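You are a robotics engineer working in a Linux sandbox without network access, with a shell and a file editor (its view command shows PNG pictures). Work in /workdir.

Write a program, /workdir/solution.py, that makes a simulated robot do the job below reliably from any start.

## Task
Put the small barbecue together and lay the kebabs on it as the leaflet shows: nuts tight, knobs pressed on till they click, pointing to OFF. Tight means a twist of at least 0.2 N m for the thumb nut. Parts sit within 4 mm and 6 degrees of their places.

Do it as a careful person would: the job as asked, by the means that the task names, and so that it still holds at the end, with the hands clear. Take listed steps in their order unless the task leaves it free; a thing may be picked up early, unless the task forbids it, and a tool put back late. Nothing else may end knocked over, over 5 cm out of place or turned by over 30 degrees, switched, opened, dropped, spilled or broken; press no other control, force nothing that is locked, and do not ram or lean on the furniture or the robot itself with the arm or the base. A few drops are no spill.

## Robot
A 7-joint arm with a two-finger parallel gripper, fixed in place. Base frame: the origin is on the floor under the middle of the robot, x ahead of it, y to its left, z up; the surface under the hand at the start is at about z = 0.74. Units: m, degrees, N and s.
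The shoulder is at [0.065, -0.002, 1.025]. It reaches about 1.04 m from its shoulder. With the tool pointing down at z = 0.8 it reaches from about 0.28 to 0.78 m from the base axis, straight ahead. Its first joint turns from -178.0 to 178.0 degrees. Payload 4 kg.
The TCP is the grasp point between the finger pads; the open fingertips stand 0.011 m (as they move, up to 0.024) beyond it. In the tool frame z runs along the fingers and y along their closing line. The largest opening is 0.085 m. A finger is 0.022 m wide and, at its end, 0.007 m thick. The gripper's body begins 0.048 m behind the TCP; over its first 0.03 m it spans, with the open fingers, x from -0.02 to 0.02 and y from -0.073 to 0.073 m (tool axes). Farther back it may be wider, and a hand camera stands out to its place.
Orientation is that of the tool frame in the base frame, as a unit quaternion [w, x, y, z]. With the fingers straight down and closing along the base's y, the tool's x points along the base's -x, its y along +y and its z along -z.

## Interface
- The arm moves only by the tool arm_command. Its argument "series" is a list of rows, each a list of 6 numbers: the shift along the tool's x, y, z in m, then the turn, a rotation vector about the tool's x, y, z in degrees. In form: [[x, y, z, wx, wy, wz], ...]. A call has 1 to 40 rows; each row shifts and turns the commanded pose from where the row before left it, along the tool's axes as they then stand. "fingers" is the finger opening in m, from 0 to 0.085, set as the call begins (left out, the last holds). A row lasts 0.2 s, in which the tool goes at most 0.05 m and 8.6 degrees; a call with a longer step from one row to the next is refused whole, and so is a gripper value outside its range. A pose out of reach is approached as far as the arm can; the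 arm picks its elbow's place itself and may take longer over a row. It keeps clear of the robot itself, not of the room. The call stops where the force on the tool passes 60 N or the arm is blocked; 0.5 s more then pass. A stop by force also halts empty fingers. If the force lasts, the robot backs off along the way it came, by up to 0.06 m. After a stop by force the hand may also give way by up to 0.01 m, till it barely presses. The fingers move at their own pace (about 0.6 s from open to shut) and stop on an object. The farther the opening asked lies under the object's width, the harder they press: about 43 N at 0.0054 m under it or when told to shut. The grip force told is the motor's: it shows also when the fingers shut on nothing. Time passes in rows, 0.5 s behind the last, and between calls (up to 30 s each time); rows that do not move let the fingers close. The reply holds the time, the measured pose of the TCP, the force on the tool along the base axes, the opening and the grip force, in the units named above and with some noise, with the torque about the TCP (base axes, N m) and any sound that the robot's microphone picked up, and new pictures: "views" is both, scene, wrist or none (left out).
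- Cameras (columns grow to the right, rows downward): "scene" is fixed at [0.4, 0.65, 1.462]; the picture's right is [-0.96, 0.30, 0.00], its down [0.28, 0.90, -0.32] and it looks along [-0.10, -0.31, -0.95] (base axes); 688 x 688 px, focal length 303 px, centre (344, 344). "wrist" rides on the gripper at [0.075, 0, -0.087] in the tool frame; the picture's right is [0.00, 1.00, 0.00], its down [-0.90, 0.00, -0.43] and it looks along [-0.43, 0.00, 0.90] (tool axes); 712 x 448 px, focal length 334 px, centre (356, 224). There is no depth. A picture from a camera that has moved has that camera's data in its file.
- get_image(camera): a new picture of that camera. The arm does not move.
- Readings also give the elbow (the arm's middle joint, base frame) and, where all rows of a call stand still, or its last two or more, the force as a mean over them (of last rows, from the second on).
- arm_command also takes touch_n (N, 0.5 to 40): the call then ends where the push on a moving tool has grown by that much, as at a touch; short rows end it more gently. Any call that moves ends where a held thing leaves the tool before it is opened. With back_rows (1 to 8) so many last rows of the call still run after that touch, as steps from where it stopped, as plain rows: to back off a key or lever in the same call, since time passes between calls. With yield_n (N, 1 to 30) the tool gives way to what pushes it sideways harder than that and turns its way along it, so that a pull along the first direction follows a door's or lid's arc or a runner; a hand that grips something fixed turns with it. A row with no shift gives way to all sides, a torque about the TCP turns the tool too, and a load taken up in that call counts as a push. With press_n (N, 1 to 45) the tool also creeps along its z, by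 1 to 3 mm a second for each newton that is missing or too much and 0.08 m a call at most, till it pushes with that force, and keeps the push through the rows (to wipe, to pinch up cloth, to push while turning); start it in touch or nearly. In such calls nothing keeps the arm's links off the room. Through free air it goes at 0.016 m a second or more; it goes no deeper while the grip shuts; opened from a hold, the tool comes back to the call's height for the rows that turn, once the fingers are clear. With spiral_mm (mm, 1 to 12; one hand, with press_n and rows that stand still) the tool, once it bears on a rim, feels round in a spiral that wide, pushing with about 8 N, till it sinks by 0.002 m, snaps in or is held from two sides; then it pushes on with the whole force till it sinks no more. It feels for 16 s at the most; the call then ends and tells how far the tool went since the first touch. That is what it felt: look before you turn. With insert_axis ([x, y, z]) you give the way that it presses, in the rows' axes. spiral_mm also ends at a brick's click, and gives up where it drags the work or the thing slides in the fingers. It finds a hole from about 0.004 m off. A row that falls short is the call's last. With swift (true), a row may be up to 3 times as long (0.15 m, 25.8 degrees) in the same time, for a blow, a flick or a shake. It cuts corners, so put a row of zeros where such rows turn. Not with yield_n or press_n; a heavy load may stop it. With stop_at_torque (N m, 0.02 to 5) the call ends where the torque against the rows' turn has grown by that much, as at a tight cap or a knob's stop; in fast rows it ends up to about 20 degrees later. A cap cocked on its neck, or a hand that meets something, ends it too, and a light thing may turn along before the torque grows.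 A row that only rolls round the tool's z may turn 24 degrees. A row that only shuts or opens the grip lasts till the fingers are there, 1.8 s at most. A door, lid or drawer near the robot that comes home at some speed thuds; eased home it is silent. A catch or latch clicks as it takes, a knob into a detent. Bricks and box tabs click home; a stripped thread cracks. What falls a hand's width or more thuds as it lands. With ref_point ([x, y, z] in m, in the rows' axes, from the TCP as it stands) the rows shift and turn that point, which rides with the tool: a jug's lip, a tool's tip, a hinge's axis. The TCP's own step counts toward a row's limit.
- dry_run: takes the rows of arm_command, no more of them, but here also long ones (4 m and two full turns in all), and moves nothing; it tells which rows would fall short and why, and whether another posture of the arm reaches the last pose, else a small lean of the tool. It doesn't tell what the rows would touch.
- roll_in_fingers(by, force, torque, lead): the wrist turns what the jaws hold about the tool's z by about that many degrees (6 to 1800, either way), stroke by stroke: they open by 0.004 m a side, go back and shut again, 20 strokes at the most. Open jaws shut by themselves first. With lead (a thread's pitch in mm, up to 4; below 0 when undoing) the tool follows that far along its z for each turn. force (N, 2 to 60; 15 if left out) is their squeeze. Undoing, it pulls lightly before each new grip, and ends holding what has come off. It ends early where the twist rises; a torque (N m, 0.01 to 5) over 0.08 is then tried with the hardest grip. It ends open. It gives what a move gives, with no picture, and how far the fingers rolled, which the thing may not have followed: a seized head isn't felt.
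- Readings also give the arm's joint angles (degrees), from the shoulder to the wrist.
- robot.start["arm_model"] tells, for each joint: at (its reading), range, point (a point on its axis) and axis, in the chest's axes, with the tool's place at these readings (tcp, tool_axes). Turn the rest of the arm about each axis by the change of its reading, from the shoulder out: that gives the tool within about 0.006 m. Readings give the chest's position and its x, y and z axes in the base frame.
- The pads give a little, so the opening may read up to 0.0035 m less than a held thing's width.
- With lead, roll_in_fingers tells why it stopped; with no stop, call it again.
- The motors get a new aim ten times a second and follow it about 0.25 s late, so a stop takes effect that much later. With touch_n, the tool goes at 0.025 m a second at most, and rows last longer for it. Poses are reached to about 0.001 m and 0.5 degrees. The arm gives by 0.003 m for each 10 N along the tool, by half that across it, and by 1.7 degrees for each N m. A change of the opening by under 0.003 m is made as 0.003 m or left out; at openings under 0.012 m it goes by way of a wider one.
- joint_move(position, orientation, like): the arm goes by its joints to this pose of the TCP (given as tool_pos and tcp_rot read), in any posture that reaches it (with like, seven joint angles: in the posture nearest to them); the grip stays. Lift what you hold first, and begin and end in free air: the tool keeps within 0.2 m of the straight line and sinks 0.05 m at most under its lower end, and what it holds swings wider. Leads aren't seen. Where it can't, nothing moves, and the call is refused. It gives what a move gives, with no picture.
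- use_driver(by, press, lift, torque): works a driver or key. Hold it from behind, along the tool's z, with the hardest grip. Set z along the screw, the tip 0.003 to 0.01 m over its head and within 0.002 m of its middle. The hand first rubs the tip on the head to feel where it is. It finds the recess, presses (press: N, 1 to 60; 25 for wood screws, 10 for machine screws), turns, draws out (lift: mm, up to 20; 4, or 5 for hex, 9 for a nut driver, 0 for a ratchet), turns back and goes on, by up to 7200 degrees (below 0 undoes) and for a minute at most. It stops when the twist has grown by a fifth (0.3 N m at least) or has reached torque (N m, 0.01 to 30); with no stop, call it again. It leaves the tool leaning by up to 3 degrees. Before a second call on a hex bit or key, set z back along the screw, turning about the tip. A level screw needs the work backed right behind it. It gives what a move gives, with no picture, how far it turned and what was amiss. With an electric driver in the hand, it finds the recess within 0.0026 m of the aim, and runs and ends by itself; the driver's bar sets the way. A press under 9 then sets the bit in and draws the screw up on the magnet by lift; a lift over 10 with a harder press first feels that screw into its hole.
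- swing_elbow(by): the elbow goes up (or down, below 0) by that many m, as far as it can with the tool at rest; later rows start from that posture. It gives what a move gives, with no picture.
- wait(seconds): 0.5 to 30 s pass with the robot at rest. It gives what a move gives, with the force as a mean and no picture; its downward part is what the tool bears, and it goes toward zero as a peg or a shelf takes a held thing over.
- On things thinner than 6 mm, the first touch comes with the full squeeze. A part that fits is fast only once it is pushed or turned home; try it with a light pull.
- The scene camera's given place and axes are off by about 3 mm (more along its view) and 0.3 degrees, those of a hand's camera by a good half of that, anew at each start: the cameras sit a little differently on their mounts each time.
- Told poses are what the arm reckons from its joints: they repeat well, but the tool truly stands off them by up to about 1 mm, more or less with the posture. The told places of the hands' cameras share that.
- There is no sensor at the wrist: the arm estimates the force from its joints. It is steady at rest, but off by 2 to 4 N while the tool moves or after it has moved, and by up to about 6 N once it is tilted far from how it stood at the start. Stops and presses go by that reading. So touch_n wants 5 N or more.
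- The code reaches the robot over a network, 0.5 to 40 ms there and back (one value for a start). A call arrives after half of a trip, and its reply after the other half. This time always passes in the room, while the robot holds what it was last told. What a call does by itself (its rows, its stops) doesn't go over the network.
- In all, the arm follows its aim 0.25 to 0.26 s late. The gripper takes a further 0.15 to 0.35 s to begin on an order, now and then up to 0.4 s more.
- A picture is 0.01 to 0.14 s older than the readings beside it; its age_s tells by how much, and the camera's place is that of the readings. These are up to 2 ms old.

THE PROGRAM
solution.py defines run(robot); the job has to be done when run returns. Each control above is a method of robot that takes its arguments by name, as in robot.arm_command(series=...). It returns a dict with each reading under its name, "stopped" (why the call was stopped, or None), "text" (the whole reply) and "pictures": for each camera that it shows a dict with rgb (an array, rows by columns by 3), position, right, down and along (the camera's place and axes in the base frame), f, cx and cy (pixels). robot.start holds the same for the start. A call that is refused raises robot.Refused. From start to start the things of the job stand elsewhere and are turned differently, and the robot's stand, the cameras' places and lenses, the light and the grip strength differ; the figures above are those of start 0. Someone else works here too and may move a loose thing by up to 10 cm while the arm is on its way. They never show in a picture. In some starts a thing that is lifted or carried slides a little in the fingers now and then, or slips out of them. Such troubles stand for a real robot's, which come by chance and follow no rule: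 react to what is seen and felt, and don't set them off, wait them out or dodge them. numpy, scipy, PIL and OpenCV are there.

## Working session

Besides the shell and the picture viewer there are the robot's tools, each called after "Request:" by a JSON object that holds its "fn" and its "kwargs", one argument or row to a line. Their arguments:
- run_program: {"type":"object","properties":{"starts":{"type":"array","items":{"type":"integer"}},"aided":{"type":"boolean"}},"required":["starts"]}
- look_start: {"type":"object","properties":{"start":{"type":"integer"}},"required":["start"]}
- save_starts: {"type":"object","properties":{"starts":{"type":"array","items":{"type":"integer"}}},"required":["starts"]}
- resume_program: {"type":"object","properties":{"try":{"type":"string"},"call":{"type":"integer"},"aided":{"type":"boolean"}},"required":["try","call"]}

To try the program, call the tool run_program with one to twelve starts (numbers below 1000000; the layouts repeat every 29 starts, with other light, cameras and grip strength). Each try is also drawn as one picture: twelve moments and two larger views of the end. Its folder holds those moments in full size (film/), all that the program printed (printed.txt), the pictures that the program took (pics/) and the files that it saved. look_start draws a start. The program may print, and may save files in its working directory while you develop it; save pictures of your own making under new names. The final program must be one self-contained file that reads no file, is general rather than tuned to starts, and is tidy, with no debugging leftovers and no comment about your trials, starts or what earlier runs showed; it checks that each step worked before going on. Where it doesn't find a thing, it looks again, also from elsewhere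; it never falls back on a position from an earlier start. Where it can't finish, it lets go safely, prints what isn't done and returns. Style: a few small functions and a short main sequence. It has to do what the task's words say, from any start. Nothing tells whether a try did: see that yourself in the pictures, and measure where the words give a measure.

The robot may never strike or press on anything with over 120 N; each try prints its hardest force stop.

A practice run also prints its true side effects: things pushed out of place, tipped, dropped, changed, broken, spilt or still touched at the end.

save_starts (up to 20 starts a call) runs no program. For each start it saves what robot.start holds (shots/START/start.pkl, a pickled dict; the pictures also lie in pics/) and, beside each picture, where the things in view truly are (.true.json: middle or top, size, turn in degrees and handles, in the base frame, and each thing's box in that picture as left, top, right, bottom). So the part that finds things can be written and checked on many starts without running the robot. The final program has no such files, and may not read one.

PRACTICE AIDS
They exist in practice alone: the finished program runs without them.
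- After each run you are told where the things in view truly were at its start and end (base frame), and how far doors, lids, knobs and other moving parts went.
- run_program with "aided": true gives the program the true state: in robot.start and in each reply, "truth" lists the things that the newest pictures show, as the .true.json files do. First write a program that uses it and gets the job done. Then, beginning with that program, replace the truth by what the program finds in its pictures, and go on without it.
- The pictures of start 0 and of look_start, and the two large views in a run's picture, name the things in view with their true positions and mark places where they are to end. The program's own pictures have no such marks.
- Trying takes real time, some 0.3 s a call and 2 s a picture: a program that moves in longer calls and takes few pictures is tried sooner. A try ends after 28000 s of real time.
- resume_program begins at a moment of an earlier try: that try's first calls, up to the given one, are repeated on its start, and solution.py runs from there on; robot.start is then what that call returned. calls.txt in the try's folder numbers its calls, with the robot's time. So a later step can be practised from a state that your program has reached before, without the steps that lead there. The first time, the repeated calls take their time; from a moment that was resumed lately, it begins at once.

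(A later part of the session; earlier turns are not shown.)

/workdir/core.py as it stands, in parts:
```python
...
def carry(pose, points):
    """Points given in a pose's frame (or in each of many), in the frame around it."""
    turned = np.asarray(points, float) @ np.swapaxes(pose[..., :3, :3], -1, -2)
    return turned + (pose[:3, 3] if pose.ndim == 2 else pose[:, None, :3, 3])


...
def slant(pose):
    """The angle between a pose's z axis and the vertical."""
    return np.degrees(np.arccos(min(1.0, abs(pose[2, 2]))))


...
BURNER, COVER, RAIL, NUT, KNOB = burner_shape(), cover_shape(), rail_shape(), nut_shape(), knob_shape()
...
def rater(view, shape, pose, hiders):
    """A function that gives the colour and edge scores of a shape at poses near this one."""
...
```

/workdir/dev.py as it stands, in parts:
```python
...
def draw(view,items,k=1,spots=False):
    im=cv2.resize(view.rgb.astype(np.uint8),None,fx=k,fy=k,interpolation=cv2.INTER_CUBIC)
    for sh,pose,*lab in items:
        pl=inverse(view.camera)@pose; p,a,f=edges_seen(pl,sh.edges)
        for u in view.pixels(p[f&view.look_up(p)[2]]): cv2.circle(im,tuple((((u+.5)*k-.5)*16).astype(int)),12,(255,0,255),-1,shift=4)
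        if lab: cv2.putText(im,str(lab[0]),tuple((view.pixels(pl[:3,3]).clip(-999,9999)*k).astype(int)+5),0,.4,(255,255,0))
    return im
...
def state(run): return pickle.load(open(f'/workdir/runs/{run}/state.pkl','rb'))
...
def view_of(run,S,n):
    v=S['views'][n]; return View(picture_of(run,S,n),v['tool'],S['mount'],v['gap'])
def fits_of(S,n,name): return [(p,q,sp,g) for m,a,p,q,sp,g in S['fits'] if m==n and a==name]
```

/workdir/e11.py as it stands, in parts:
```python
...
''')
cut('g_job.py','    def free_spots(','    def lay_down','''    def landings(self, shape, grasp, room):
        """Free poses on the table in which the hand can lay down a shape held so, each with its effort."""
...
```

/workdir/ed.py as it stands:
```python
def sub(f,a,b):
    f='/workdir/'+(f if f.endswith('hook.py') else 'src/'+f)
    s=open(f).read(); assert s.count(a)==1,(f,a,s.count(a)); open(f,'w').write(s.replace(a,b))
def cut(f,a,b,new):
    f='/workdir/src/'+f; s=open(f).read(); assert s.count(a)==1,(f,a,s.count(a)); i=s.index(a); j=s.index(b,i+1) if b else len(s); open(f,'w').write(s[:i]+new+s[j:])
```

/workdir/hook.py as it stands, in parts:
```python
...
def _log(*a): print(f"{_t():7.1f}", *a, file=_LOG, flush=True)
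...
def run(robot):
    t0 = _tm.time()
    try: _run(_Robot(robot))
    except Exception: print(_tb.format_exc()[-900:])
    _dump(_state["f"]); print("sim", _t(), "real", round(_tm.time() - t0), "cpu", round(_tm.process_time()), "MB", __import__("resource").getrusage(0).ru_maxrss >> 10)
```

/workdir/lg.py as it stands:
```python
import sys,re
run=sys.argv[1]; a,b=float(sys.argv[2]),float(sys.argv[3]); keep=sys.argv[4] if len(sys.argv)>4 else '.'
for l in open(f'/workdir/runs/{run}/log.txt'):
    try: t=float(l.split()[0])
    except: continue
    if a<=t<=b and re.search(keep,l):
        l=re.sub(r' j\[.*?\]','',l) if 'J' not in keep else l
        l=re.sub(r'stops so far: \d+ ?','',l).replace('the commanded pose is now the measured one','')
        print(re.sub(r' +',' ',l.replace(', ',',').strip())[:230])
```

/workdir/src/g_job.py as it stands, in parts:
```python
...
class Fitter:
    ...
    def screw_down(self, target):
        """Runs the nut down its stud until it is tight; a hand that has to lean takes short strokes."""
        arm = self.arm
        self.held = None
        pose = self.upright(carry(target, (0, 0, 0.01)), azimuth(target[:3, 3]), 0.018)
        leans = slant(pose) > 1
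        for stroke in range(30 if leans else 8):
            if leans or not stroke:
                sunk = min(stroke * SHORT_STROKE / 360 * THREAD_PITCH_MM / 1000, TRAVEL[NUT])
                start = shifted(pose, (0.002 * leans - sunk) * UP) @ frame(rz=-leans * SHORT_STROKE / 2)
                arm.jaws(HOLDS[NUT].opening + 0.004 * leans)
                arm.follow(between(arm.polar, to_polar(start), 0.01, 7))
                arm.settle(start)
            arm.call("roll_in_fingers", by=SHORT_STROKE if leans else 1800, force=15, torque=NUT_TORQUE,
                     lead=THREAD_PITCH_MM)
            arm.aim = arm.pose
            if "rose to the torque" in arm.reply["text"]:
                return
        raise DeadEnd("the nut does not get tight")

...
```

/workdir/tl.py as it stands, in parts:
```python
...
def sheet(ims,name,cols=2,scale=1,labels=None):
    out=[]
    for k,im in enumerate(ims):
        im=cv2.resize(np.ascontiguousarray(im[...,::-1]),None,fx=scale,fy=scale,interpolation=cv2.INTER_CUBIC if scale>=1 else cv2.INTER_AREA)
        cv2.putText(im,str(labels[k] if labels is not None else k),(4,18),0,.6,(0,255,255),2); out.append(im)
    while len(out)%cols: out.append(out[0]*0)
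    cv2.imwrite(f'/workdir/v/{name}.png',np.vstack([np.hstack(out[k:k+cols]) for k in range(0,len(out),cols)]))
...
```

Request:
{"fn": "run_program", "kwargs": {
  "starts": [113,122,123,124,125,126,127,128,130,131,132,133],
  "aided": true
}}

```text
start 113: the program ran to its end; ended at 385 s after 237 calls; force stops 0; side effects: sg nut1 is still touched; picture: runs/020_start113/film.png
truly, at the start (base frame, m): burner tube middle [0.478, 0.547, 0.75], turned -83.0 degrees; flame cover middle [0.77, 0.561, 0.754], turned -97.0 degrees; burner tube middle [0.486, 0.503, 0.75], turned -83.0 degrees; flame cover middle [0.591, 0.444, 0.754], turned 107.0 degrees; skewer rail middle [0.577, 0.736, 0.755], turned 165.0 degrees; skewer rail middle [0.644, 0.625, 0.755], turned 4.0 degrees; lamb kebab middle [0.71, -0.224, 0.756], turned -81.0 degrees; lamb kebab middle [0.693, -0.122, 0.756], turned -81.0 degrees; chicken kebab middle [0.718, -0.276, 0.756], turned -81.0 degrees; chicken kebab middle [0.701, -0.173, 0.756], turned -81.0 degrees; gas knob middle [0.549, 0.019, 0.75], turned -173.0 degrees; gas knob middle [0.721, -0.011, 0.75], turned -75.0 degrees; thumb nut middle [0.457, 0.289, 0.748], turned 41.0 degrees; thumb nut middle [0.463, 0.376, 0.748], turned 59.0 degrees; thumb nut middle [0.48, 0.084, 0.748], turned 151.0 degrees; thumb nut middle [0.477, 0.177, 0.748], turned 80.0 degrees
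truly, at the end (base frame, m): burner tube middle [0.669, 0.17, 0.776], turned -83.0 degrees; flame cover middle [0.654, 0.292, 0.804], turned -82.0 degrees; flame cover middle [0.669, 0.17, 0.804], turned 98.0 degrees; skewer rail middle [0.569, 0.218, 0.84], turned -83.0 degrees; skewer rail middle [0.754, 0.243, 0.84], turned 97.0 degrees; lamb kebab middle [0.71, -0.224, 0.756], turned -81.0 degrees; lamb kebab middle [0.693, -0.122, 0.756], turned -81.0 degrees; chicken kebab middle [0.718, -0.276, 0.756], turned -81.0 degrees; chicken kebab middle [0.701, -0.173, 0.756], turned -81.0 degrees; gas knob middle [0.549, 0.019, 0.75], turned -173.0 degrees; gas knob middle [0.721, -0.011, 0.75], turned -75.0 degrees; thumb nut middle [0.457, 0.289, 0.748], turned 41.0 degrees; thumb nut middle [0.736, 0.38, 0.843], turned 67.0 degrees; thumb nut middle [0.48, 0.084, 0.748], turned 151.0 degrees; thumb nut middle [0.477, 0.177, 0.748], turned 80.0 degrees; leaflet middle [1.031, 0.159, 0.873], turned -94.0 degrees
flame cover, right: stopped in row 3: the held thing left the tool; the commanded pose is now the measured one
"solution.py", line 1883, in run
    try: _run(_Robot(robot))
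         ~~~~^^^^^^^^^^^^^^^
  File "solution.py", line 1811, in run
    fitter.do(step)
    ~~~~~~~~~^^^^^^
  File "solution.py", line 1857, in g
    try: r = f(s, *a, **k)
             ~^^^^^^^^^^^^
  File "solution.py", line 1778, in do
    return self.attempt(step)
           ~~~~~~~~~~~~^^^^^^
  File "solution.py", line 1752, in attempt
    self.screw_down(target)
    ~~~~~~~~~~~~~~~^^^^^^^^
  File "solution.py", line 1857, in g
    try: r = f(s, *a, **k)
             ~^^^^^^^^^^^^
  File "solution.py", line 1706, in screw_down
    start = shifted(pose, (0.002 * leans - sunk) * UP) @ frame(rz=-leans * SHORT_STROKE / 2)
                                                                  ^^^^^^
TypeError: The numpy boolean negative, the `-` operator, is not supported, use the `~` operator or the logical_not function instead.

sim 385.1 real 553 cpu 25 MB 255

start 122: the program ran to its end; ended at 480 s after 287 calls; force stops 0; side effects: sg nut3 is still touched; picture: runs/020_start122/film.png
truly, at the start (base frame, m): burner tube middle [0.339, 0.177, 0.75], turned 46.0 degrees; flame cover middle [0.557, 0.106, 0.754], turned -73.0 degrees; burner tube middle [0.295, 0.021, 0.75], turned 124.0 degrees; flame cover middle [0.629, -0.083, 0.754], turned 3.0 degrees; skewer rail middle [0.469, 0.333, 0.755], turned 158.0 degrees; skewer rail middle [0.637, 0.208, 0.755], turned 172.0 degrees; lamb kebab middle [0.473, -0.61, 0.756], turned -97.0 degrees; lamb kebab middle [0.486, -0.507, 0.756], turned -97.0 degrees; chicken kebab middle [0.467, -0.662, 0.756], turned -97.0 degrees; chicken kebab middle [0.48, -0.558, 0.756], turned -97.0 degrees; gas knob middle [0.289, -0.373, 0.75], turned -30.0 degrees; gas knob middle [0.263, -0.229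, 0.75], turned -67.0 degrees; thumb nut middle [0.258, -0.12, 0.748], turned 105.0 degrees; thumb nut middle [0.412, 0.013, 0.748], turned -144.0 degrees; thumb nut middle [0.588, -0.398, 0.748], turned -101.0 degrees; thumb nut middle [0.629, -0.278, 0.748], turned -92.0 degrees
truly, at the end (base frame, m): flame cover middle [0.455, -0.149, 0.804], turned -90.0 degrees; flame cover middle [0.454, -0.273, 0.804], turned -90.0 degrees; skewer rail middle [0.361, -0.211, 0.84], turned 90.0 degrees; skewer rail middle [0.546, -0.211, 0.84], turned 90.0 degrees; lamb kebab middle [0.473, -0.61, 0.756], turned -97.0 degrees; lamb kebab middle [0.486, -0.507, 0.756], turned -97.0 degrees; chicken kebab middle [0.467, -0.662, 0.756], turned -97.0 degrees; chicken kebab middle [0.48, -0.558, 0.756], turned -97.0 degrees; gas knob middle [0.289, -0.373, 0.75], turned -30.0 degrees; gas knob middle [0.263, -0.229, 0.75], turned -67.0 degrees; thumb nut middle [0.258, -0.12, 0.748], turned 105.0 degrees; thumb nut middle [0.412, 0.013, 0.748], turned -144.0 degrees; thumb nut middle [0.588, -0.398, 0.748], turned -101.0 degrees; thumb nut middle [0.547, -0.073, 0.843], turned -93.0 degrees; leaflet middle [0.783, -0.331, 0.873], turned -93.0 degrees
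burner tube, left: it is no longer where it was
burner tube, left: it slipped out of the jaws
skewer rail, back: stopped in row 5: the held thing left the tool; the commanded pose is now the measured one
"solution.py", line 1883, in run
    try: _run(_Robot(robot))
         ~~~~^^^^^^^^^^^^^^^
  File "solution.py", line 1811, in run
    fitter.do(step)
    ~~~~~~~~~^^^^^^
  File "solution.py", line 1857, in g
    try: r = f(s, *a, **k)
             ~^^^^^^^^^^^^
  File "solution.py", line 1778, in do
    return self.attempt(step)
           ~~~~~~~~~~~~^^^^^^
  File "solution.py", line 1752, in attempt
    self.screw_down(target)
    ~~~~~~~~~~~~~~~^^^^^^^^
  File "solution.py", line 1857, in g
    try: r = f(s, *a, **k)
             ~^^^^^^^^^^^^
  File "solution.py", line 1706, in screw_down
    start = shifted(pose, (0.002 * leans - sunk) * UP) @ frame(rz=-leans * SHORT_STROKE / 2)
                                                                  ^^^^^^
TypeError: The numpy boolean negative, the `-` operator, is not supported, use the `~` operator or the logical_not function instead.

sim 479.7 real 661 cpu 32 MB 258

start 123: the program ran to its end; ended at 342 s after 206 calls; force stops 0; side effects: sg nut3 is still touched; picture: runs/020_start123/film.png
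truly, at the start (base frame, m): burner tube middle [0.207, 0.597, 0.75], turned -53.0 degrees; flame cover middle [0.27, 0.778, 0.754], turned -46.0 degrees; burner tube middle [0.295, 0.576, 0.75], turned -48.0 degrees; flame cover middle [0.486, 0.647, 0.754], turned -75.0 degrees; skewer rail middle [0.105, 0.785, 0.755], turned -139.0 degrees; skewer rail middle [0.203, 0.645, 0.755], turned 35.0 degrees; lamb kebab middle [0.739, 0.004, 0.756], turned -69.0 degrees; lamb kebab middle [0.702, 0.101, 0.756], turned -69.0 degrees; chicken kebab middle [0.758, -0.044, 0.756], turned -69.0 degrees; chicken kebab middle [0.721, 0.053, 0.756], turned -69.0 degrees; gas knob middle [0.416, 0.16, 0.75], turned 16.0 degrees; gas knob middle [0.344, 0.224, 0.75], turned -144.0 degrees; thumb nut middle [0.364, 0.548, 0.748], turned -59.0 degrees; thumb nut middle [0.244, 0.394, 0.748], turned -139.0 degrees; thumb nut middle [0.686, 0.374, 0.748], turned -160.0 degrees; thumb nut middle [0.529, 0.127, 0.748], turned 149.0 degrees
truly, at the end (base frame, m): flame cover middle [0.516, 0.322, 0.804], turned -55.0 degrees; flame cover middle [0.445, 0.423, 0.804], turned -55.0 degrees; skewer rail middle [0.404, 0.319, 0.84], turned -55.0 degrees; skewer rail middle [0.557, 0.425, 0.84], turned 125.0 degrees; lamb kebab middle [0.739, 0.004, 0.756], turned -69.0 degrees; lamb kebab middle [0.702, 0.101, 0.756], turned -69.0 degrees; chicken kebab middle [0.758, -0.044, 0.756], turned -69.0 degrees; chicken kebab middle [0.721, 0.053, 0.756], turned -69.0 degrees; gas knob middle [0.416, 0.16, 0.75], turned 16.0 degrees; gas knob middle [0.344, 0.224, 0.75], turned -144.0 degrees; thumb nut middle [0.364, 0.548, 0.748], turned -59.0 degrees; thumb nut middle [0.244, 0.394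, 0.748], turned -139.0 degrees; thumb nut middle [0.686, 0.374, 0.748], turned -160.0 degrees; thumb nut middle [0.477, 0.539, 0.843], turned -117.0 degrees; leaflet middle [0.837, 0.502, 0.873], turned -43.0 degrees
burner tube, right: it is no longer where it was
"solution.py", line 1883, in run
    try: _run(_Robot(robot))
         ~~~~^^^^^^^^^^^^^^^
  File "solution.py", line 1811, in run
    fitter.do(step)
    ~~~~~~~~~^^^^^^
  File "solution.py", line 1857, in g
    try: r = f(s, *a, **k)
             ~^^^^^^^^^^^^
  File "solution.py", line 1778, in do
    return self.attempt(step)
           ~~~~~~~~~~~~^^^^^^
  File "solution.py", line 1752, in attempt
    self.screw_down(target)
    ~~~~~~~~~~~~~~~^^^^^^^^
  File "solution.py", line 1857, in g
    try: r = f(s, *a, **k)
             ~^^^^^^^^^^^^
  File "solution.py", line 1706, in screw_down
    start = shifted(pose, (0.002 * leans - sunk) * UP) @ frame(rz=-leans * SHORT_STROKE / 2)
                                                                  ^^^^^^
TypeError: The numpy boolean negative, the `-` operator, is not supported, use the `~` operator or the logical_not function instead.

sim 342.4 real 477 cpu 22 MB 255

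start 124: the program ran to its end; ended at 319 s after 214 calls; force stops 0; side effects: sg nut3 is still touched; picture: runs/020_start124/film.png
truly, at the start (base frame, m): burner tube middle [0.216, 0.467, 0.75], turned -41.0 degrees; flame cover middle [0.377, 0.556, 0.754], turned -61.0 degrees; burner tube middle [0.196, 0.348, 0.75], turned 106.0 degrees; flame cover middle [0.394, 0.461, 0.754], turned -54.0 degrees; skewer rail middle [0.249, 0.58, 0.755], turned -143.0 degrees; skewer rail middle [0.438, 0.425, 0.755], turned -147.0 degrees; lamb kebab middle [0.767, -0.13, 0.756], turned -45.0 degrees; lamb kebab middle [0.694, -0.056, 0.756], turned -45.0 degrees; chicken kebab middle [0.804, -0.167, 0.756], turned -45.0 degrees; chicken kebab middle [0.73, -0.093, 0.756], turned -45.0 degrees; gas knob middle [0.346, 0.033, 0.75], turned -160.0 degrees; gas knob middle [0.451, -0.003, 0.75], turned 46.0 degrees; thumb nut middle [0.243, 0.23, 0.748], turned -66.0 degrees; thumb nut middle [0.595, 0.326, 0.748], turned -157.0 degrees; thumb nut middle [0.491, -0.055, 0.748], turned 33.0 degrees; thumb nut middle [0.674, 0.044, 0.748], turned 38.0 degrees
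truly, at the end (base frame, m): flame cover middle [0.445, 0.276, 0.804], turned -55.0 degrees; burner tube middle [0.515, 0.174, 0.776], turned 125.0 degrees; flame cover middle [0.515, 0.174, 0.804], turned -55.0 degrees; skewer rail middle [0.555, 0.277, 0.84], turned 125.0 degrees; skewer rail middle [0.403, 0.171, 0.84], turned 125.0 degrees; lamb kebab middle [0.767, -0.13, 0.756], turned -45.0 degrees; lamb kebab middle [0.694, -0.056, 0.756], turned -45.0 degrees; chicken kebab middle [0.804, -0.167, 0.756], turned -45.0 degrees; chicken kebab middle [0.73, -0.093, 0.756], turned -45.0 degrees; gas knob middle [0.346, 0.033, 0.75], turned -160.0 degrees; thumb nut middle [0.243, 0.23, 0.748], turned -66.0 degrees; thumb nut middle [0.595, 0.326, 0.748], turned -157.0 degrees; thumb nut middle [0.476, 0.391, 0.843], turned 104.0 degrees; leaflet middle [0.726, 0.519, 0.873], turned -62.0 degrees
"solution.py", line 1883, in run
    try: _run(_Robot(robot))
         ~~~~^^^^^^^^^^^^^^^
  File "solution.py", line 1811, in run
    fitter.do(step)
    ~~~~~~~~~^^^^^^
  File "solution.py", line 1857, in g
    try: r = f(s, *a, **k)
             ~^^^^^^^^^^^^
  File "solution.py", line 1778, in do
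    return self.attempt(step)
           ~~~~~~~~~~~~^^^^^^
  File "solution.py", line 1752, in attempt
    self.screw_down(target)
    ~~~~~~~~~~~~~~~^^^^^^^^
  File "solution.py", line 1857, in g
    try: r = f(s, *a, **k)
             ~^^^^^^^^^^^^
  File "solution.py", line 1706, in screw_down
    start = shifted(pose, (0.002 * leans - sunk) * UP) @ frame(rz=-leans * SHORT_STROKE / 2)
                                                                  ^^^^^^
TypeError: The numpy boolean negative, the `-` operator, is not supported, use the `~` operator or the logical_not function instead.

sim 318.6 real 460 cpu 23 MB 258

start 125: the program ran to its end; ended at 325 s after 210 calls; force stops 0; side effects: sg nut2 is still touched; picture: runs/020_start125/film.png
truly, at the start (base frame, m): burner tube middle [0.063, 0.563, 0.75], turned 155.0 degrees; flame cover middle [0.289, 0.568, 0.754], turned -48.0 degrees; burner tube middle [0.197, 0.402, 0.75], turned -58.0 degrees; flame cover middle [0.403, 0.546, 0.754], turned -64.0 degrees; skewer rail middle [0.052, 0.671, 0.755], turned 39.0 degrees; skewer rail middle [0.183, 0.563, 0.755], turned 43.0 degrees; lamb kebab middle [0.711, -0.047, 0.756], turned -25.0 degrees; lamb kebab middle [0.617, -0.003, 0.756], turned -25.0 degrees; chicken kebab middle [0.758, -0.07, 0.756], turned -25.0 degrees; chicken kebab middle [0.664, -0.025, 0.756], turned -25.0 degrees; gas knob middle [0.433, 0.023, 0.75], turned -28.0 degrees; gas knob middle [0.37, 0.09, 0.75], turned 26.0 degrees; thumb nut middle [0.135, 0.431, 0.748], turned -169.0 degrees; thumb nut middle [0.291, 0.156, 0.748], turned 37.0 degrees; thumb nut middle [0.707, 0.279, 0.748], turned -113.0 degrees; thumb nut middle [0.646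, 0.306, 0.748], turned 111.0 degrees
truly, at the end (base frame, m): flame cover middle [0.411, 0.336, 0.804], turned -49.0 degrees; flame cover middle [0.491, 0.243, 0.804], turned -49.0 degrees; skewer rail middle [0.381, 0.229, 0.84], turned -49.0 degrees; skewer rail middle [0.521, 0.35, 0.84], turned -49.0 degrees; lamb kebab middle [0.711, -0.047, 0.756], turned -25.0 degrees; lamb kebab middle [0.617, -0.003, 0.756], turned -25.0 degrees; chicken kebab middle [0.758, -0.07, 0.756], turned -25.0 degrees; chicken kebab middle [0.664, -0.025, 0.756], turned -25.0 degrees; gas knob middle [0.433, 0.023, 0.75], turned -28.0 degrees; gas knob middle [0.37, 0.09, 0.75], turned 26.0 degrees; thumb nut middle [0.135, 0.431, 0.748], turned -169.0 degrees; thumb nut middle [0.291, 0.156, 0.748], turned 37.0 degrees; thumb nut middle [0.43, 0.454, 0.843], turned -72.0 degrees; thumb nut middle [0.646, 0.306, 0.748], turned 111.0 degrees; leaflet middle [0.794, 0.475, 0.873], turned -54.0 degrees
skewer rail, back: stopped in row 5: the held thing left the tool; the commanded pose is now the measured one
"solution.py", line 1883, in run
    try: _run(_Robot(robot))
         ~~~~^^^^^^^^^^^^^^^
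  File "solution.py", line 1811, in run
    fitter.do(step)
    ~~~~~~~~~^^^^^^
  File "solution.py", line 1857, in g
    try: r = f(s, *a, **k)
             ~^^^^^^^^^^^^
  File "solution.py", line 1778, in do
    return self.attempt(step)
           ~~~~~~~~~~~~^^^^^^
  File "solution.py", line 1752, in attempt
    self.screw_down(target)
    ~~~~~~~~~~~~~~~^^^^^^^^
  File "solution.py", line 1857, in g
    try: r = f(s, *a, **k)
             ~^^^^^^^^^^^^
  File "solution.py", line 1706, in screw_down
    start = shifted(pose, (0.002 * leans - sunk) * UP) @ frame(rz=-leans * SHORT_STROKE / 2)
                                                                  ^^^^^^
TypeError: The numpy boolean negative, the `-` operator, is not supported, use the `~` operator or the logical_not function instead.

sim 324.6 real 447 cpu 22 MB 253

start 126: the program ran to its end; ended at 322 s after 208 calls; force stops 0; side effects: sg nut0 is still touched; picture: runs/020_start126/film.png
truly, at the start (base frame, m): burner tube middle [0.387, 0.186, 0.75], turned 164.0 degrees; flame cover middle [0.701, 0.201, 0.754], turned -105.0 degrees; burner tube middle [0.505, 0.177, 0.75], turned -92.0 degrees; flame cover middle [0.735, 0.102, 0.754], turned -121.0 degrees; skewer rail middle [0.701, 0.407, 0.755], turned 178.0 degrees; skewer rail middle [0.679, 0.271, 0.755], turned 164.0 degrees; lamb kebab middle [0.406, -0.496, 0.756], turned -115.0 degrees; lamb kebab middle [0.45, -0.402, 0.756], turned -115.0 degrees; chicken kebab middle [0.384, -0.543, 0.756], turned -115.0 degrees; chicken kebab middle [0.428, -0.449, 0.756], turned -115.0 degrees; gas knob middle [0.325, -0.191, 0.75], turned -76.0 degrees; gas knob middle [0.327, -0.263, 0.75], turned -59.0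 degrees; thumb nut middle [0.451, 0.13, 0.748], turned 160.0 degrees; thumb nut middle [0.355, -0.078, 0.748], turned 72.0 degrees; thumb nut middle [0.709, -0.164, 0.748], turned 47.0 degrees; thumb nut middle [0.557, -0.303, 0.748], turned 37.0 degrees
truly, at the end (base frame, m): flame cover middle [0.545, -0.158, 0.804], turned -105.0 degrees; flame cover middle [0.576, -0.039, 0.804], turned -105.0 degrees; skewer rail middle [0.47, -0.074, 0.84], turned -105.0 degrees; skewer rail middle [0.65, -0.121, 0.84], turned -104.0 degrees; lamb kebab middle [0.406, -0.496, 0.756], turned -115.0 degrees; lamb kebab middle [0.45, -0.402, 0.756], turned -115.0 degrees; chicken kebab middle [0.384, -0.543, 0.756], turned -115.0 degrees; chicken kebab middle [0.428, -0.449, 0.756], turned -115.0 degrees; gas knob middle [0.325, -0.191, 0.75], turned -76.0 degrees; gas knob middle [0.327, -0.263, 0.75], turned -59.0 degrees; thumb nut middle [0.685, 0.011, 0.843], turned 176.0 degrees; thumb nut middle [0.355, -0.078, 0.748], turned 72.0 degrees; thumb nut middle [0.709, -0.164, 0.748], turned 47.0 degrees; thumb nut middle [0.557, -0.303, 0.748], turned 37.0 degrees; leaflet middle [0.863, -0.297, 0.873], turned -120.0 degrees
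burner tube, left: it is no longer where it was
"solution.py", line 1883, in run
    try: _run(_Robot(robot))
         ~~~~^^^^^^^^^^^^^^^
  File "solution.py", line 1811, in run
    fitter.do(step)
    ~~~~~~~~~^^^^^^
  File "solution.py", line 1857, in g
    try: r = f(s, *a, **k)
             ~^^^^^^^^^^^^
  File "solution.py", line 1778, in do
    return self.attempt(step)
           ~~~~~~~~~~~~^^^^^^
  File "solution.py", line 1752, in attempt
    self.screw_down(target)
    ~~~~~~~~~~~~~~~^^^^^^^^
  File "solution.py", line 1857, in g
    try: r = f(s, *a, **k)
             ~^^^^^^^^^^^^
  File "solution.py", line 1706, in screw_down
    start = shifted(pose, (0.002 * leans - sunk) * UP) @ frame(rz=-leans * SHORT_STROKE / 2)
                                                                  ^^^^^^
TypeError: The numpy boolean negative, the `-` operator, is not supported, use the `~` operator or the logical_not function instead.

sim 321.9 real 465 cpu 21 MB 258

start 127: the program ran to its end; ended at 297 s after 187 calls; force stops 0; side effects: sg nut1 is still touched; picture: runs/020_start127/film.png
truly, at the start (base frame, m): burner tube middle [0.402, 0.149, 0.75], turned -89.0 degrees; flame cover middle [0.612, 0.111, 0.754], turned -86.0 degrees; burner tube middle [0.394, 0.068, 0.75], turned -96.0 degrees; flame cover middle [0.727, -0.043, 0.754], turned 15.0 degrees; skewer rail middle [0.618, 0.347, 0.755], turned 168.0 degrees; skewer rail middle [0.614, 0.246, 0.755], turned 2.0 degrees; lamb kebab middle [0.599, -0.558, 0.756], turned -72.0 degrees; lamb kebab middle [0.567, -0.459, 0.756], turned -72.0 degrees; chicken kebab middle [0.615, -0.608, 0.756], turned -72.0 degrees; chicken kebab middle [0.583, -0.509, 0.756],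 turned -72.0 degrees; gas knob middle [0.386, -0.365, 0.75], turned -42.0 degrees; gas knob middle [0.721, -0.278, 0.75], turned -150.0 degrees; thumb nut middle [0.407, -0.02, 0.748], turned -64.0 degrees; thumb nut middle [0.443, -0.35, 0.748], turned 177.0 degrees; thumb nut middle [0.36, -0.182, 0.748], turned -123.0 degrees; thumb nut middle [0.715, -0.209, 0.748], turned 146.0 degrees
truly, at the end (base frame, m): burner tube middle [0.557, -0.09, 0.776], turned -84.0 degrees; flame cover middle [0.557, -0.09, 0.804], turned -84.0 degrees; burner tube middle [0.57, -0.214, 0.776], turned -84.0 degrees; flame cover middle [0.57, -0.214, 0.804], turned 96.0 degrees; skewer rail middle [0.47, -0.161, 0.84], turned 96.0 degrees; skewer rail middle [0.655, -0.143, 0.84], turned -85.0 degrees; lamb kebab middle [0.599, -0.558, 0.756], turned -72.0 degrees; lamb kebab middle [0.567, -0.459, 0.756], turned -72.0 degrees; chicken kebab middle [0.615, -0.608, 0.756], turned -72.0 degrees; chicken kebab middle [0.583, -0.509, 0.756], turned -72.0 degrees; gas knob middle [0.386, -0.365, 0.75], turned -42.0 degrees; thumb nut middle [0.407, -0.02, 0.748], turned -64.0 degrees; thumb nut middle [0.641, -0.005, 0.843], turned 123.0 degrees; thumb nut middle [0.36, -0.182, 0.748], turned -123.0 degrees; leaflet middle [0.911, -0.11, 0.873], turned -91.0 degrees
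"solution.py", line 1883, in run
    try: _run(_Robot(robot))
         ~~~~^^^^^^^^^^^^^^^
  File "solution.py", line 1811, in run
    fitter.do(step)
    ~~~~~~~~~^^^^^^
  File "solution.py", line 1857, in g
    try: r = f(s, *a, **k)
             ~^^^^^^^^^^^^
  File "solution.py", line 1778, in do
    return self.attempt(step)
           ~~~~~~~~~~~~^^^^^^
  File "solution.py", line 1752, in attempt
    self.screw_down(target)
    ~~~~~~~~~~~~~~~^^^^^^^^
  File "solution.py", line 1857, in g
    try: r = f(s, *a, **k)
             ~^^^^^^^^^^^^
  File "solution.py", line 1706, in screw_down
    start = shifted(pose, (0.002 * leans - sunk) * UP) @ frame(rz=-leans * SHORT_STROKE / 2)
                                                                  ^^^^^^
TypeError: The numpy boolean negative, the `-` operator, is not supported, use the `~` operator or the logical_not function instead.

sim 296.9 real 438 cpu 21 MB 258

start 128: the program ran to its end; ended at 352 s after 215 calls; force stops 0; side effects: sg nut2 is still touched; picture: runs/020_start128/film.png
truly, at the start (base frame, m): burner tube middle [0.628, 0.078, 0.75], turned -127.0 degrees; flame cover middle [0.791, -0.038, 0.754], turned -132.0 degrees; burner tube middle [0.632, 0.007, 0.75], turned -129.0 degrees; flame cover middle [0.852, -0.18, 0.754], turned 51.0 degrees; skewer rail middle [0.831, 0.186, 0.755], turned -69.0 degrees; skewer rail middle [0.738, 0.09, 0.755], turned -38.0 degrees; lamb kebab middle [0.254, -0.554, 0.756], turned -127.0 degrees; lamb kebab middle [0.317, -0.472, 0.756], turned -127.0 degrees; chicken kebab middle [0.222, -0.596, 0.756], turned -127.0 degrees; chicken kebab middle [0.285, -0.513, 0.756], turned -127.0 degrees; gas knob middle [0.259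, -0.306, 0.75], turned 87.0 degrees; gas knob middle [0.448, -0.463, 0.75], turned -159.0 degrees; thumb nut middle [0.525, -0.055, 0.748], turned 140.0 degrees; thumb nut middle [0.542, -0.479, 0.748], turned 130.0 degrees; thumb nut middle [0.723, -0.301, 0.748], turned -29.0 degrees; kebab tray middle [0.27, -0.534, 0.746], turned -127.0 degrees
truly, at the end (base frame, m): flame cover middle [0.59, -0.207, 0.804], turned -128.0 degrees; flame cover middle [0.514, -0.304, 0.804], turned 52.0 degrees; skewer rail middle [0.479, -0.198, 0.84], turned 52.0 degrees; skewer rail middle [0.625, -0.312, 0.84], turned 51.0 degrees; lamb kebab middle [0.254, -0.554, 0.756], turned -127.0 degrees; lamb kebab middle [0.317, -0.472, 0.756], turned -127.0 degrees; chicken kebab middle [0.222, -0.596, 0.756], turned -127.0 degrees; chicken kebab middle [0.285, -0.513, 0.756], turned -127.0 degrees; gas knob middle [0.259, -0.306, 0.75], turned 87.0 degrees; gas knob middle [0.448, -0.463, 0.75], turned -159.0 degrees; thumb nut middle [0.647, -0.094, 0.748], turned -20.0 degrees; thumb nut middle [0.71, -0.204, 0.843], turned -149.0 degrees; thumb nut middle [0.723, -0.301, 0.748], turned -29.0 degrees; leaflet middle [0.771, -0.525, 0.873], turned -127.0 degrees
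flame cover, right: it is not seen in the jaws
"solution.py", line 1883, in run
    try: _run(_Robot(robot))
         ~~~~^^^^^^^^^^^^^^^
  File "solution.py", line 1811, in run
    fitter.do(step)
    ~~~~~~~~~^^^^^^
  File "solution.py", line 1857, in g
    try: r = f(s, *a, **k)
             ~^^^^^^^^^^^^
  File "solution.py", line 1778, in do
    return self.attempt(step)
           ~~~~~~~~~~~~^^^^^^
  File "solution.py", line 1752, in attempt
    self.screw_down(target)
    ~~~~~~~~~~~~~~~^^^^^^^^
  File "solution.py", line 1857, in g
    try: r = f(s, *a, **k)
             ~^^^^^^^^^^^^
  File "solution.py", line 1706, in screw_down
    start = shifted(pose, (0.002 * leans - sunk) * UP) @ frame(rz=-leans * SHORT_STROKE / 2)
                                                                  ^^^^^^
TypeError: The numpy boolean negative, the `-` operator, is not supported, use the `~` operator or the logical_not function instead.

sim 351.7 real 512 cpu 25 MB 260

start 130: the program ran to its end; ended at 293 s after 179 calls; force stops 0; side effects: sg nut0 is still touched; picture: runs/020_start130/film.png
truly, at the start (base frame, m): burner tube middle [0.226, 0.385, 0.75], turned -48.0 degrees; flame cover middle [0.391, 0.459, 0.754], turned -73.0 degrees; burner tube middle [0.271, 0.299, 0.75], turned -91.0 degrees; flame cover middle [0.502, 0.407, 0.754], turned -71.0 degrees; skewer rail middle [0.277, 0.628, 0.755], turned 39.0 degrees; skewer rail middle [0.254, 0.484, 0.755], turned -147.0 degrees; lamb kebab middle [0.79, -0.203, 0.756], turned -50.0 degrees; lamb kebab middle [0.724, -0.123, 0.756], turned -50.0 degrees; chicken kebab middle [0.824, -0.242, 0.756], turned -50.0 degrees; chicken kebab middle [0.757, -0.163, 0.756],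 turned -50.0 degrees; gas knob middle [0.442, -0.157, 0.75], turned -76.0 degrees; gas knob middle [0.551, -0.107, 0.75], turned 124.0 degrees; thumb nut middle [0.365, 0.348, 0.748], turned 63.0 degrees; thumb nut middle [0.303, 0.081, 0.748], turned -124.0 degrees; thumb nut middle [0.443, -0.042, 0.748], turned -156.0 degrees; thumb nut middle [0.723, 0.158, 0.748], turned -69.0 degrees
truly, at the end (base frame, m): flame cover middle [0.474, 0.203, 0.804], turned -60.0 degrees; burner tube middle [0.537, 0.097, 0.776], turned -59.0 degrees; flame cover middle [0.537, 0.096, 0.804], turned -59.0 degrees; skewer rail middle [0.586, 0.197, 0.84], turned -60.0 degrees; skewer rail middle [0.425, 0.103, 0.84], turned 120.0 degrees; lamb kebab middle [0.79, -0.203, 0.756], turned -50.0 degrees; lamb kebab middle [0.724, -0.123, 0.756], turned -50.0 degrees; chicken kebab middle [0.824, -0.242, 0.756], turned -50.0 degrees; chicken kebab middle [0.757, -0.163, 0.756], turned -50.0 degrees; gas knob middle [0.442, -0.157, 0.75], turned -76.0 degrees; gas knob middle [0.551, -0.107, 0.75], turned 124.0 degrees; thumb nut middle [0.515, 0.315, 0.843], turned 65.0 degrees; thumb nut middle [0.303, 0.081, 0.748], turned -124.0 degrees; thumb nut middle [0.723, 0.158, 0.748], turned -69.0 degrees; leaflet middle [0.798, 0.393, 0.873], turned -69.0 degrees
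"solution.py", line 1883, in run
    try: _run(_Robot(robot))
         ~~~~^^^^^^^^^^^^^^^
  File "solution.py", line 1811, in run
    fitter.do(step)
    ~~~~~~~~~^^^^^^
  File "solution.py", line 1857, in g
    try: r = f(s, *a, **k)
             ~^^^^^^^^^^^^
  File "solution.py", line 1778, in do
    return self.attempt(step)
           ~~~~~~~~~~~~^^^^^^
  File "solution.py", line 1752, in attempt
    self.screw_down(target)
    ~~~~~~~~~~~~~~~^^^^^^^^
  File "solution.py", line 1857, in g
    try: r = f(s, *a, **k)
             ~^^^^^^^^^^^^
  File "solution.py", line 1706, in screw_down
    start = shifted(pose, (0.002 * leans - sunk) * UP) @ frame(rz=-leans * SHORT_STROKE / 2)
                                                                  ^^^^^^
TypeError: The numpy boolean negative, the `-` operator, is not supported, use the `~` operator or the logical_not function instead.

sim 293.1 real 407 cpu 19 MB 254

start 131: the program ran to its end; ended at 368 s after 223 calls; force stops 0; side effects: sg nut2 is still touched; picture: runs/020_start131/film.png
truly, at the start (base frame, m): burner tube middle [0.046, 0.493, 0.75], turned -44.0 degrees; flame cover middle [0.231, 0.634, 0.754], turned -50.0 degrees; burner tube middle [0.114, 0.446, 0.75], turned -70.0 degrees; flame cover middle [0.277, 0.548, 0.754], turned 134.0 degrees; skewer rail middle [-0.014, 0.742, 0.755], turned 86.0 degrees; skewer rail middle [0.13, 0.652, 0.755], turned 38.0 degrees; lamb kebab middle [0.703, 0.098, 0.756], turned -43.0 degrees; lamb kebab middle [0.627, 0.169, 0.756], turned -43.0 degrees; chicken kebab middle [0.741, 0.063, 0.756], turned -43.0 degrees; chicken kebab middle [0.665, 0.134, 0.756], turned -43.0 degrees; gas knob middle [0.376, 0.091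, 0.75], turned 127.0 degrees; gas knob middle [0.45, 0.123, 0.75], turned -130.0 degrees; thumb nut middle [0.12, 0.343, 0.748], turned 101.0 degrees; thumb nut middle [0.18, 0.262, 0.748], turned -85.0 degrees; thumb nut middle [0.438, 0.04, 0.748], turned 33.0 degrees; thumb nut middle [0.873, 0.049, 0.748], turned 117.0 degrees
truly, at the end (base frame, m): flame cover middle [0.347, 0.402, 0.804], turned -47.0 degrees; flame cover middle [0.432, 0.312, 0.804], turned 133.0 degrees; skewer rail middle [0.322, 0.292, 0.84], turned 133.0 degrees; skewer rail middle [0.458, 0.419, 0.84], turned 133.0 degrees; lamb kebab middle [0.703, 0.098, 0.756], turned -43.0 degrees; chicken kebab middle [0.741, 0.063, 0.756], turned -43.0 degrees; chicken kebab middle [0.665, 0.134, 0.756], turned -43.0 degrees; gas knob middle [0.376, 0.091, 0.75], turned 127.0 degrees; thumb nut middle [0.12, 0.343, 0.748], turned 101.0 degrees; thumb nut middle [0.18, 0.262, 0.748], turned -85.0 degrees; thumb nut middle [0.363, 0.52, 0.843], turned 107.0 degrees; thumb nut middle [0.873, 0.049, 0.748], turned 117.0 degrees; leaflet middle [0.543, 0.678, 0.873], turned -62.0 degrees
"solution.py", line 1883, in run
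    try: _run(_Robot(robot))
         ~~~~^^^^^^^^^^^^^^^
  File "solution.py", line 1811, in run
    fitter.do(step)
    ~~~~~~~~~^^^^^^
  File "solution.py", line 1857, in g
    try: r = f(s, *a, **k)
             ~^^^^^^^^^^^^
  File "solution.py", line 1778, in do
    return self.attempt(step)
           ~~~~~~~~~~~~^^^^^^
  File "solution.py", line 1752, in attempt
    self.screw_down(target)
    ~~~~~~~~~~~~~~~^^^^^^^^
  File "solution.py", line 1857, in g
    try: r = f(s, *a, **k)
             ~^^^^^^^^^^^^
  File "solution.py", line 1706, in screw_down
    start = shifted(pose, (0.002 * leans - sunk) * UP) @ frame(rz=-leans * SHORT_STROKE / 2)
                                                                  ^^^^^^
TypeError: The numpy boolean negative, the `-` operator, is not supported, use the `~` operator or the logical_not function instead.

sim 367.9 real 504 cpu 20 MB 256

start 132: the program ran to its end; ended at 315 s after 193 calls; force stops 0; side effects: sg nut3 is still touched; picture: runs/020_start132/film.png
truly, at the start (base frame, m): burner tube middle [0.537, 0.29, 0.75], turned -110.0 degrees; flame cover middle [0.611, 0.201, 0.754], turned -105.0 degrees; burner tube middle [0.406, 0.228, 0.75], turned -85.0 degrees; flame cover middle [0.59, 0.116, 0.754], turned -94.0 degrees; skewer rail middle [0.527, 0.364, 0.755], turned -12.0 degrees; skewer rail middle [0.523, 0.483, 0.755], turned -40.0 degrees; lamb kebab middle [0.386, -0.45, 0.756], turned -99.0 degrees; lamb kebab middle [0.403, -0.348, 0.756], turned -99.0 degrees; chicken kebab middle [0.378, -0.502, 0.756], turned -99.0 degrees; chicken kebab middle [0.395, -0.399, 0.756], turned -99.0 degrees; gas knob middle [0.255, -0.153, 0.75], turned -16.0 degrees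; gas knob middle [0.276, -0.047, 0.75], turned 24.0 degrees; thumb nut middle [0.367, 0.146, 0.748], turned -72.0 degrees; thumb nut middle [0.319, 0.065, 0.748], turned 134.0 degrees; thumb nut middle [0.293, 0.016, 0.748], turned -118.0 degrees; thumb nut middle [0.661, -0.14, 0.748], turned -80.0 degrees
truly, at the end (base frame, m): flame cover middle [0.495, -0.037, 0.804], turned -104.0 degrees; flame cover middle [0.466, -0.157, 0.804], turned -104.0 degrees; skewer rail middle [0.571, -0.119, 0.84], turned 77.0 degrees; skewer rail middle [0.391, -0.076, 0.84], turned 77.0 degrees; lamb kebab middle [0.386, -0.45, 0.756], turned -99.0 degrees; lamb kebab middle [0.403, -0.348, 0.756], turned -99.0 degrees; chicken kebab middle [0.378, -0.502, 0.756], turned -99.0 degrees; chicken kebab middle [0.395, -0.399, 0.756], turned -99.0 degrees; gas knob middle [0.255, -0.153, 0.75], turned -16.0 degrees; gas knob middle [0.276, -0.047, 0.75], turned 24.0 degrees; thumb nut middle [0.367, 0.146, 0.748], turned -72.0 degrees; thumb nut middle [0.319, 0.065, 0.748], turned 134.0 degrees; thumb nut middle [0.293, 0.016, 0.748], turned -118.0 degrees; thumb nut middle [0.603, 0.016, 0.843], turned -92.0 degrees; leaflet middle [0.854, -0.046, 0.873], turned -114.0 degrees
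burner tube, left: it is no longer where it was
"solution.py", line 1883, in run
    try: _run(_Robot(robot))
         ~~~~^^^^^^^^^^^^^^^
  File "solution.py", line 1811, in run
    fitter.do(step)
    ~~~~~~~~~^^^^^^
  File "solution.py", line 1857, in g
    try: r = f(s, *a, **k)
             ~^^^^^^^^^^^^
  File "solution.py", line 1778, in do
    return self.attempt(step)
           ~~~~~~~~~~~~^^^^^^
  File "solution.py", line 1752, in attempt
    self.screw_down(target)
    ~~~~~~~~~~~~~~~^^^^^^^^
  File "solution.py", line 1857, in g
    try: r = f(s, *a, **k)
             ~^^^^^^^^^^^^
  File "solution.py", line 1706, in screw_down
    start = shifted(pose, (0.002 * leans - sunk) * UP) @ frame(rz=-leans * SHORT_STROKE / 2)
                                                                  ^^^^^^
TypeError: The numpy boolean negative, the `-` operator, is not supported, use the `~` operator or the logical_not function instead.

sim 315.1 real 433 cpu 23 MB 258

start 133: the program ran to its end; ended at 354 s after 231 calls; force stops 0; side effects: sg nut2 is still touched; picture: runs/020_start133/film.png
truly, at the start (base frame, m): burner tube middle [0.122, 0.464, 0.75], turned -39.0 degrees; flame cover middle [0.278, 0.564, 0.754], turned -42.0 degrees; burner tube middle [0.192, 0.341, 0.75], turned 40.0 degrees; flame cover middle [0.356, 0.509, 0.754], turned -46.0 degrees; skewer rail middle [0.112, 0.666, 0.755], turned 51.0 degrees; skewer rail middle [0.148, 0.567, 0.755], turned 46.0 degrees; lamb kebab middle [0.751, -0.031, 0.756], turned -45.0 degrees; lamb kebab middle [0.677, 0.042, 0.756], turned -45.0 degrees; chicken kebab middle [0.788, -0.067, 0.756], turned -45.0 degrees; chicken kebab middle [0.714, 0.005, 0.756], turned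 -45.0 degrees; gas knob middle [0.448, 0.069, 0.75], turned 71.0 degrees; gas knob middle [0.506, 0.008, 0.75], turned 141.0 degrees; thumb nut middle [0.229, 0.375, 0.748], turned -177.0 degrees; thumb nut middle [0.184, 0.259, 0.748], turned 5.0 degrees; thumb nut middle [0.706, 0.271, 0.748], turned 39.0 degrees; thumb nut middle [0.575, 0.418, 0.748], turned 72.0 degrees
truly, at the end (base frame, m): flame cover middle [0.418, 0.346, 0.804], turned -47.0 degrees; flame cover middle [0.502, 0.257, 0.804], turned -47.0 degrees; skewer rail middle [0.527, 0.365, 0.84], turned -47.0 degrees; skewer rail middle [0.392, 0.237, 0.84], turned -47.0 degrees; gas knob middle [0.448, 0.069, 0.75], turned 71.0 degrees; gas knob middle [0.506, 0.008, 0.75], turned 141.0 degrees; thumb nut middle [0.229, 0.375, 0.748], turned -177.0 degrees; thumb nut middle [0.184, 0.259, 0.748], turned 5.0 degrees; thumb nut middle [0.433, 0.465, 0.843], turned 84.0 degrees; thumb nut middle [0.575, 0.418, 0.748], turned 72.0 degrees; leaflet middle [0.591, 0.616, 0.873], turned -46.0 degrees
flame cover, right: it is not seen in the jaws
"solution.py", line 1883, in run
    try: _run(_Robot(robot))
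         ~~~~^^^^^^^^^^^^^^^
  File "solution.py", line 1811, in run
    fitter.do(step)
    ~~~~~~~~~^^^^^^
  File "solution.py", line 1857, in g
    try: r = f(s, *a, **k)
             ~^^^^^^^^^^^^
  File "solution.py", line 1778, in do
    return self.attempt(step)
           ~~~~~~~~~~~~^^^^^^
  File "solution.py", line 1752, in attempt
    self.screw_down(target)
    ~~~~~~~~~~~~~~~^^^^^^^^
  File "solution.py", line 1857, in g
    try: r = f(s, *a, **k)
             ~^^^^^^^^^^^^
  File "solution.py", line 1706, in screw_down
    start = shifted(pose, (0.002 * leans - sunk) * UP) @ frame(rz=-leans * SHORT_STROKE / 2)
                                                                  ^^^^^^
TypeError: The numpy boolean negative, the `-` operator, is not supported, use the `~` operator or the logical_not function instead.

sim 354.0 real 504 cpu 26 MB 255
```

```bash
cd /workdir && python3 - <<'E'
from ed import *
sub('g_job.py','leans = slant(pose) > 1','leans = int(slant(pose) > 1)')
sub('hook.py','print(_tb.format_exc()[-900:])','print(_tb.format_exc()[-160:]); _log(_tb.format_exc())')
E
for r in 020_start128 020_start133 020_start122; do t=$(grep -m1 -E "SETBACK in inspect" runs/$r/log.txt | awk '{print $1}'); python3 lg.py $r $(echo "$t-9"|bc) $t 'found|fit|#|SETBACK in insp' | cut -c1-130 | tail -7; done; python3 - <<'E'
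from dev import *
import re
out=[];lab=[]
for run in ('020_start128','020_start133'):
    S=state(run); L=open(f'runs/{run}/log.txt').read().split('SETBACK in inspect')[0]
    n=int(re.findall(r'fit (\d+)',L)[-1]); v=view_of(run,S,n); p,q,_,g=fits_of(S,n,'flame cover')[0]
    print([ (x['centre'],x['tilt']) for x in S['truth'][n] if x['name']=='flame cover'],carry(v.camera@g,(0,0,.0137)).round(3),rater(v,COVER.alone,v.camera@p,[])((v.camera@p)[None],.0003).T)
    out.append(draw(v,[(COVER,v.camera@p,round(q,2))],.8)); lab.append(n)
sheet(out,'a',2,1,lab)
E
```

```text
[([0.59, -0.207, 0.804], 0), ([0.853, -0.181, 0.774], 0)] [ 0.852 -0.182  0.775] [[0.90196078 0.25819889]]
[([0.418, 0.346, 0.804], 0), ([0.356, 0.509, 0.774], 0)] [0.356 0.51  0.775] [[0.85714286 0.92668076]]bash: bc: command not found
Traceback (most recent call last):
  File "/workdir/lg.py", line 2, in <module>
    run=sys.argv[1]; a,b=float(sys.argv[2]),float(sys.argv[3]); keep=sys.argv[4] if len(sys.argv)>4 else '.'
                                            ~~~~~^^^^^^^^^^^^^
ValueError: could not convert string to float: 'found|fit|#|SETBACK in insp'
bash: bc: command not found
Traceback (most recent call last):
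  File "/workdir/lg.py", line 2, in <module>
    run=sys.argv[1]; a,b=float(sys.argv[2]),float(sys.argv[3]); keep=sys.argv[4] if len(sys.argv)>4 else '.'
                                            ~~~~~^^^^^^^^^^^^^
ValueError: could not convert string to float: 'found|fit|#|SETBACK in insp'
bash: bc: command not found
Traceback (most recent call last):
  File "/workdir/lg.py", line 2, in <module>
    run=sys.argv[1]; a,b=float(sys.argv[2]),float(sys.argv[3]); keep=sys.argv[4] if len(sys.argv)>4 else '.'
                                            ~~~~~^^^^^^^^^^^^^
ValueError: could not convert string to float: 'found|fit|#|SETBACK in insp'
```

```bash
cd /workdir && for r in 020_start128 020_start133 020_start122; do python3 lg.py $r 0 999 'found|fit|#|SETBACK in insp|^ *[0-9.]+ (insert|line_up|set_down|recover)' | grep -m1 -B6 -A2 "SETBACK in insp" | cut -c1-125; echo; done; grep -c "SETBACK in inspect" runs/020_start133/log.txt
```

```text
161.3 #99 arm_ 3 {} p[0.8343,-0.1672,0.7956] F[0.5,-0.6,1.6] g0.0605/0.1
163.2 #100 arm_ 7 {'touch_n': 10} p[0.8344,-0.1673,0.7664] F[-0.2,-0.4,1.8] g0.0605/0.0
165.2 #101 arm_ 5 {'fingers': 0.0} p[0.8344,-0.1674,0.7666] F[-0.6,0.1,4.4] g0.0499/41.3
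166.9 #102 arm_ 6 {} p[0.8349,-0.1673,0.7875] F[1.2,-1.4,-1.9] g0.0499/41.4
166.9 fit 103 flame cover [-0.0,0.2,-0.0,-0.5,0.1,-0.0] 0.26
166.9 fit 103 flame cover [-0.0,0.2,-0.0,-0.6,0.1,-0.0] 0.26
166.9 SETBACK in inspect it is not seen in the jaws
166.9 recover right flame cover
166.9 set_down right flame cover

190.2 #119 arm_ 2 {} p[0.3874,0.5445,0.8003] F[1.2,-0.8,-1.6] g0.0605/0.0
192.1 #120 arm_ 7 {'touch_n': 10} p[0.388,0.5442,0.7713] F[1.0,0.6,-0.1] g0.0605/0.0
194.0 #121 arm_ 5 {'fingers': 0.0} p[0.3881,0.5442,0.7715] F[1.1,0.7,0.2] g0.0504/41.1
195.7 #122 arm_ 6 {} p[0.3885,0.5442,0.7918] F[1.1,0.9,-4.6] g0.0504/41.0
195.7 fit 123 flame cover [0.1,-0.9,0.0,-0.2,-0.1,-0.1] 0.0
195.7 fit 123 flame cover [0.6,-0.9,0.8,-0.7,-0.1,-0.2] 0.0
195.7 SETBACK in inspect it is not seen in the jaws
195.7 recover right flame cover
195.7 set_down right flame cover

116.8 fit 49 barbecue [0.6,0.0,0.4,0.0,0.0,0.0] 0.96
118.2 #50 arm_ 4 {} p[0.4536,-0.1489,0.8579] F[-0.7,0.0,-2.5] g0.0177/48.8
118.2 fit 51 burner tube [-0.6,-0.2,1.7,-0.2,0.4,-0.1] 0.99
118.2 fit 51 barbecue [0.3,-0.1,-0.1,0.0,0.0,0.1] 0.9
118.2 insert left burner tube
122.2 #52 arm_ 19 {'touch_n': 8} p[0.455,-0.1499,0.8088] F[-0.2,0.2,6.7] g0.0/39.1 stopped in row 16: the force on the tool c
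122.2 SETBACK in inspect it slipped out of the jaws
123.0 #53 arm_ 6 {} p[0.4538,-0.15,0.8368] F[-1.6,0.4,-0.2] g0.0/38.4 stopped in row 3: the held thing left the tool;
123.0 line_up left burner tube

1Exception ignored on flushing sys.stdout:
BrokenPipeError: [Errno 32] Broken pipe
```

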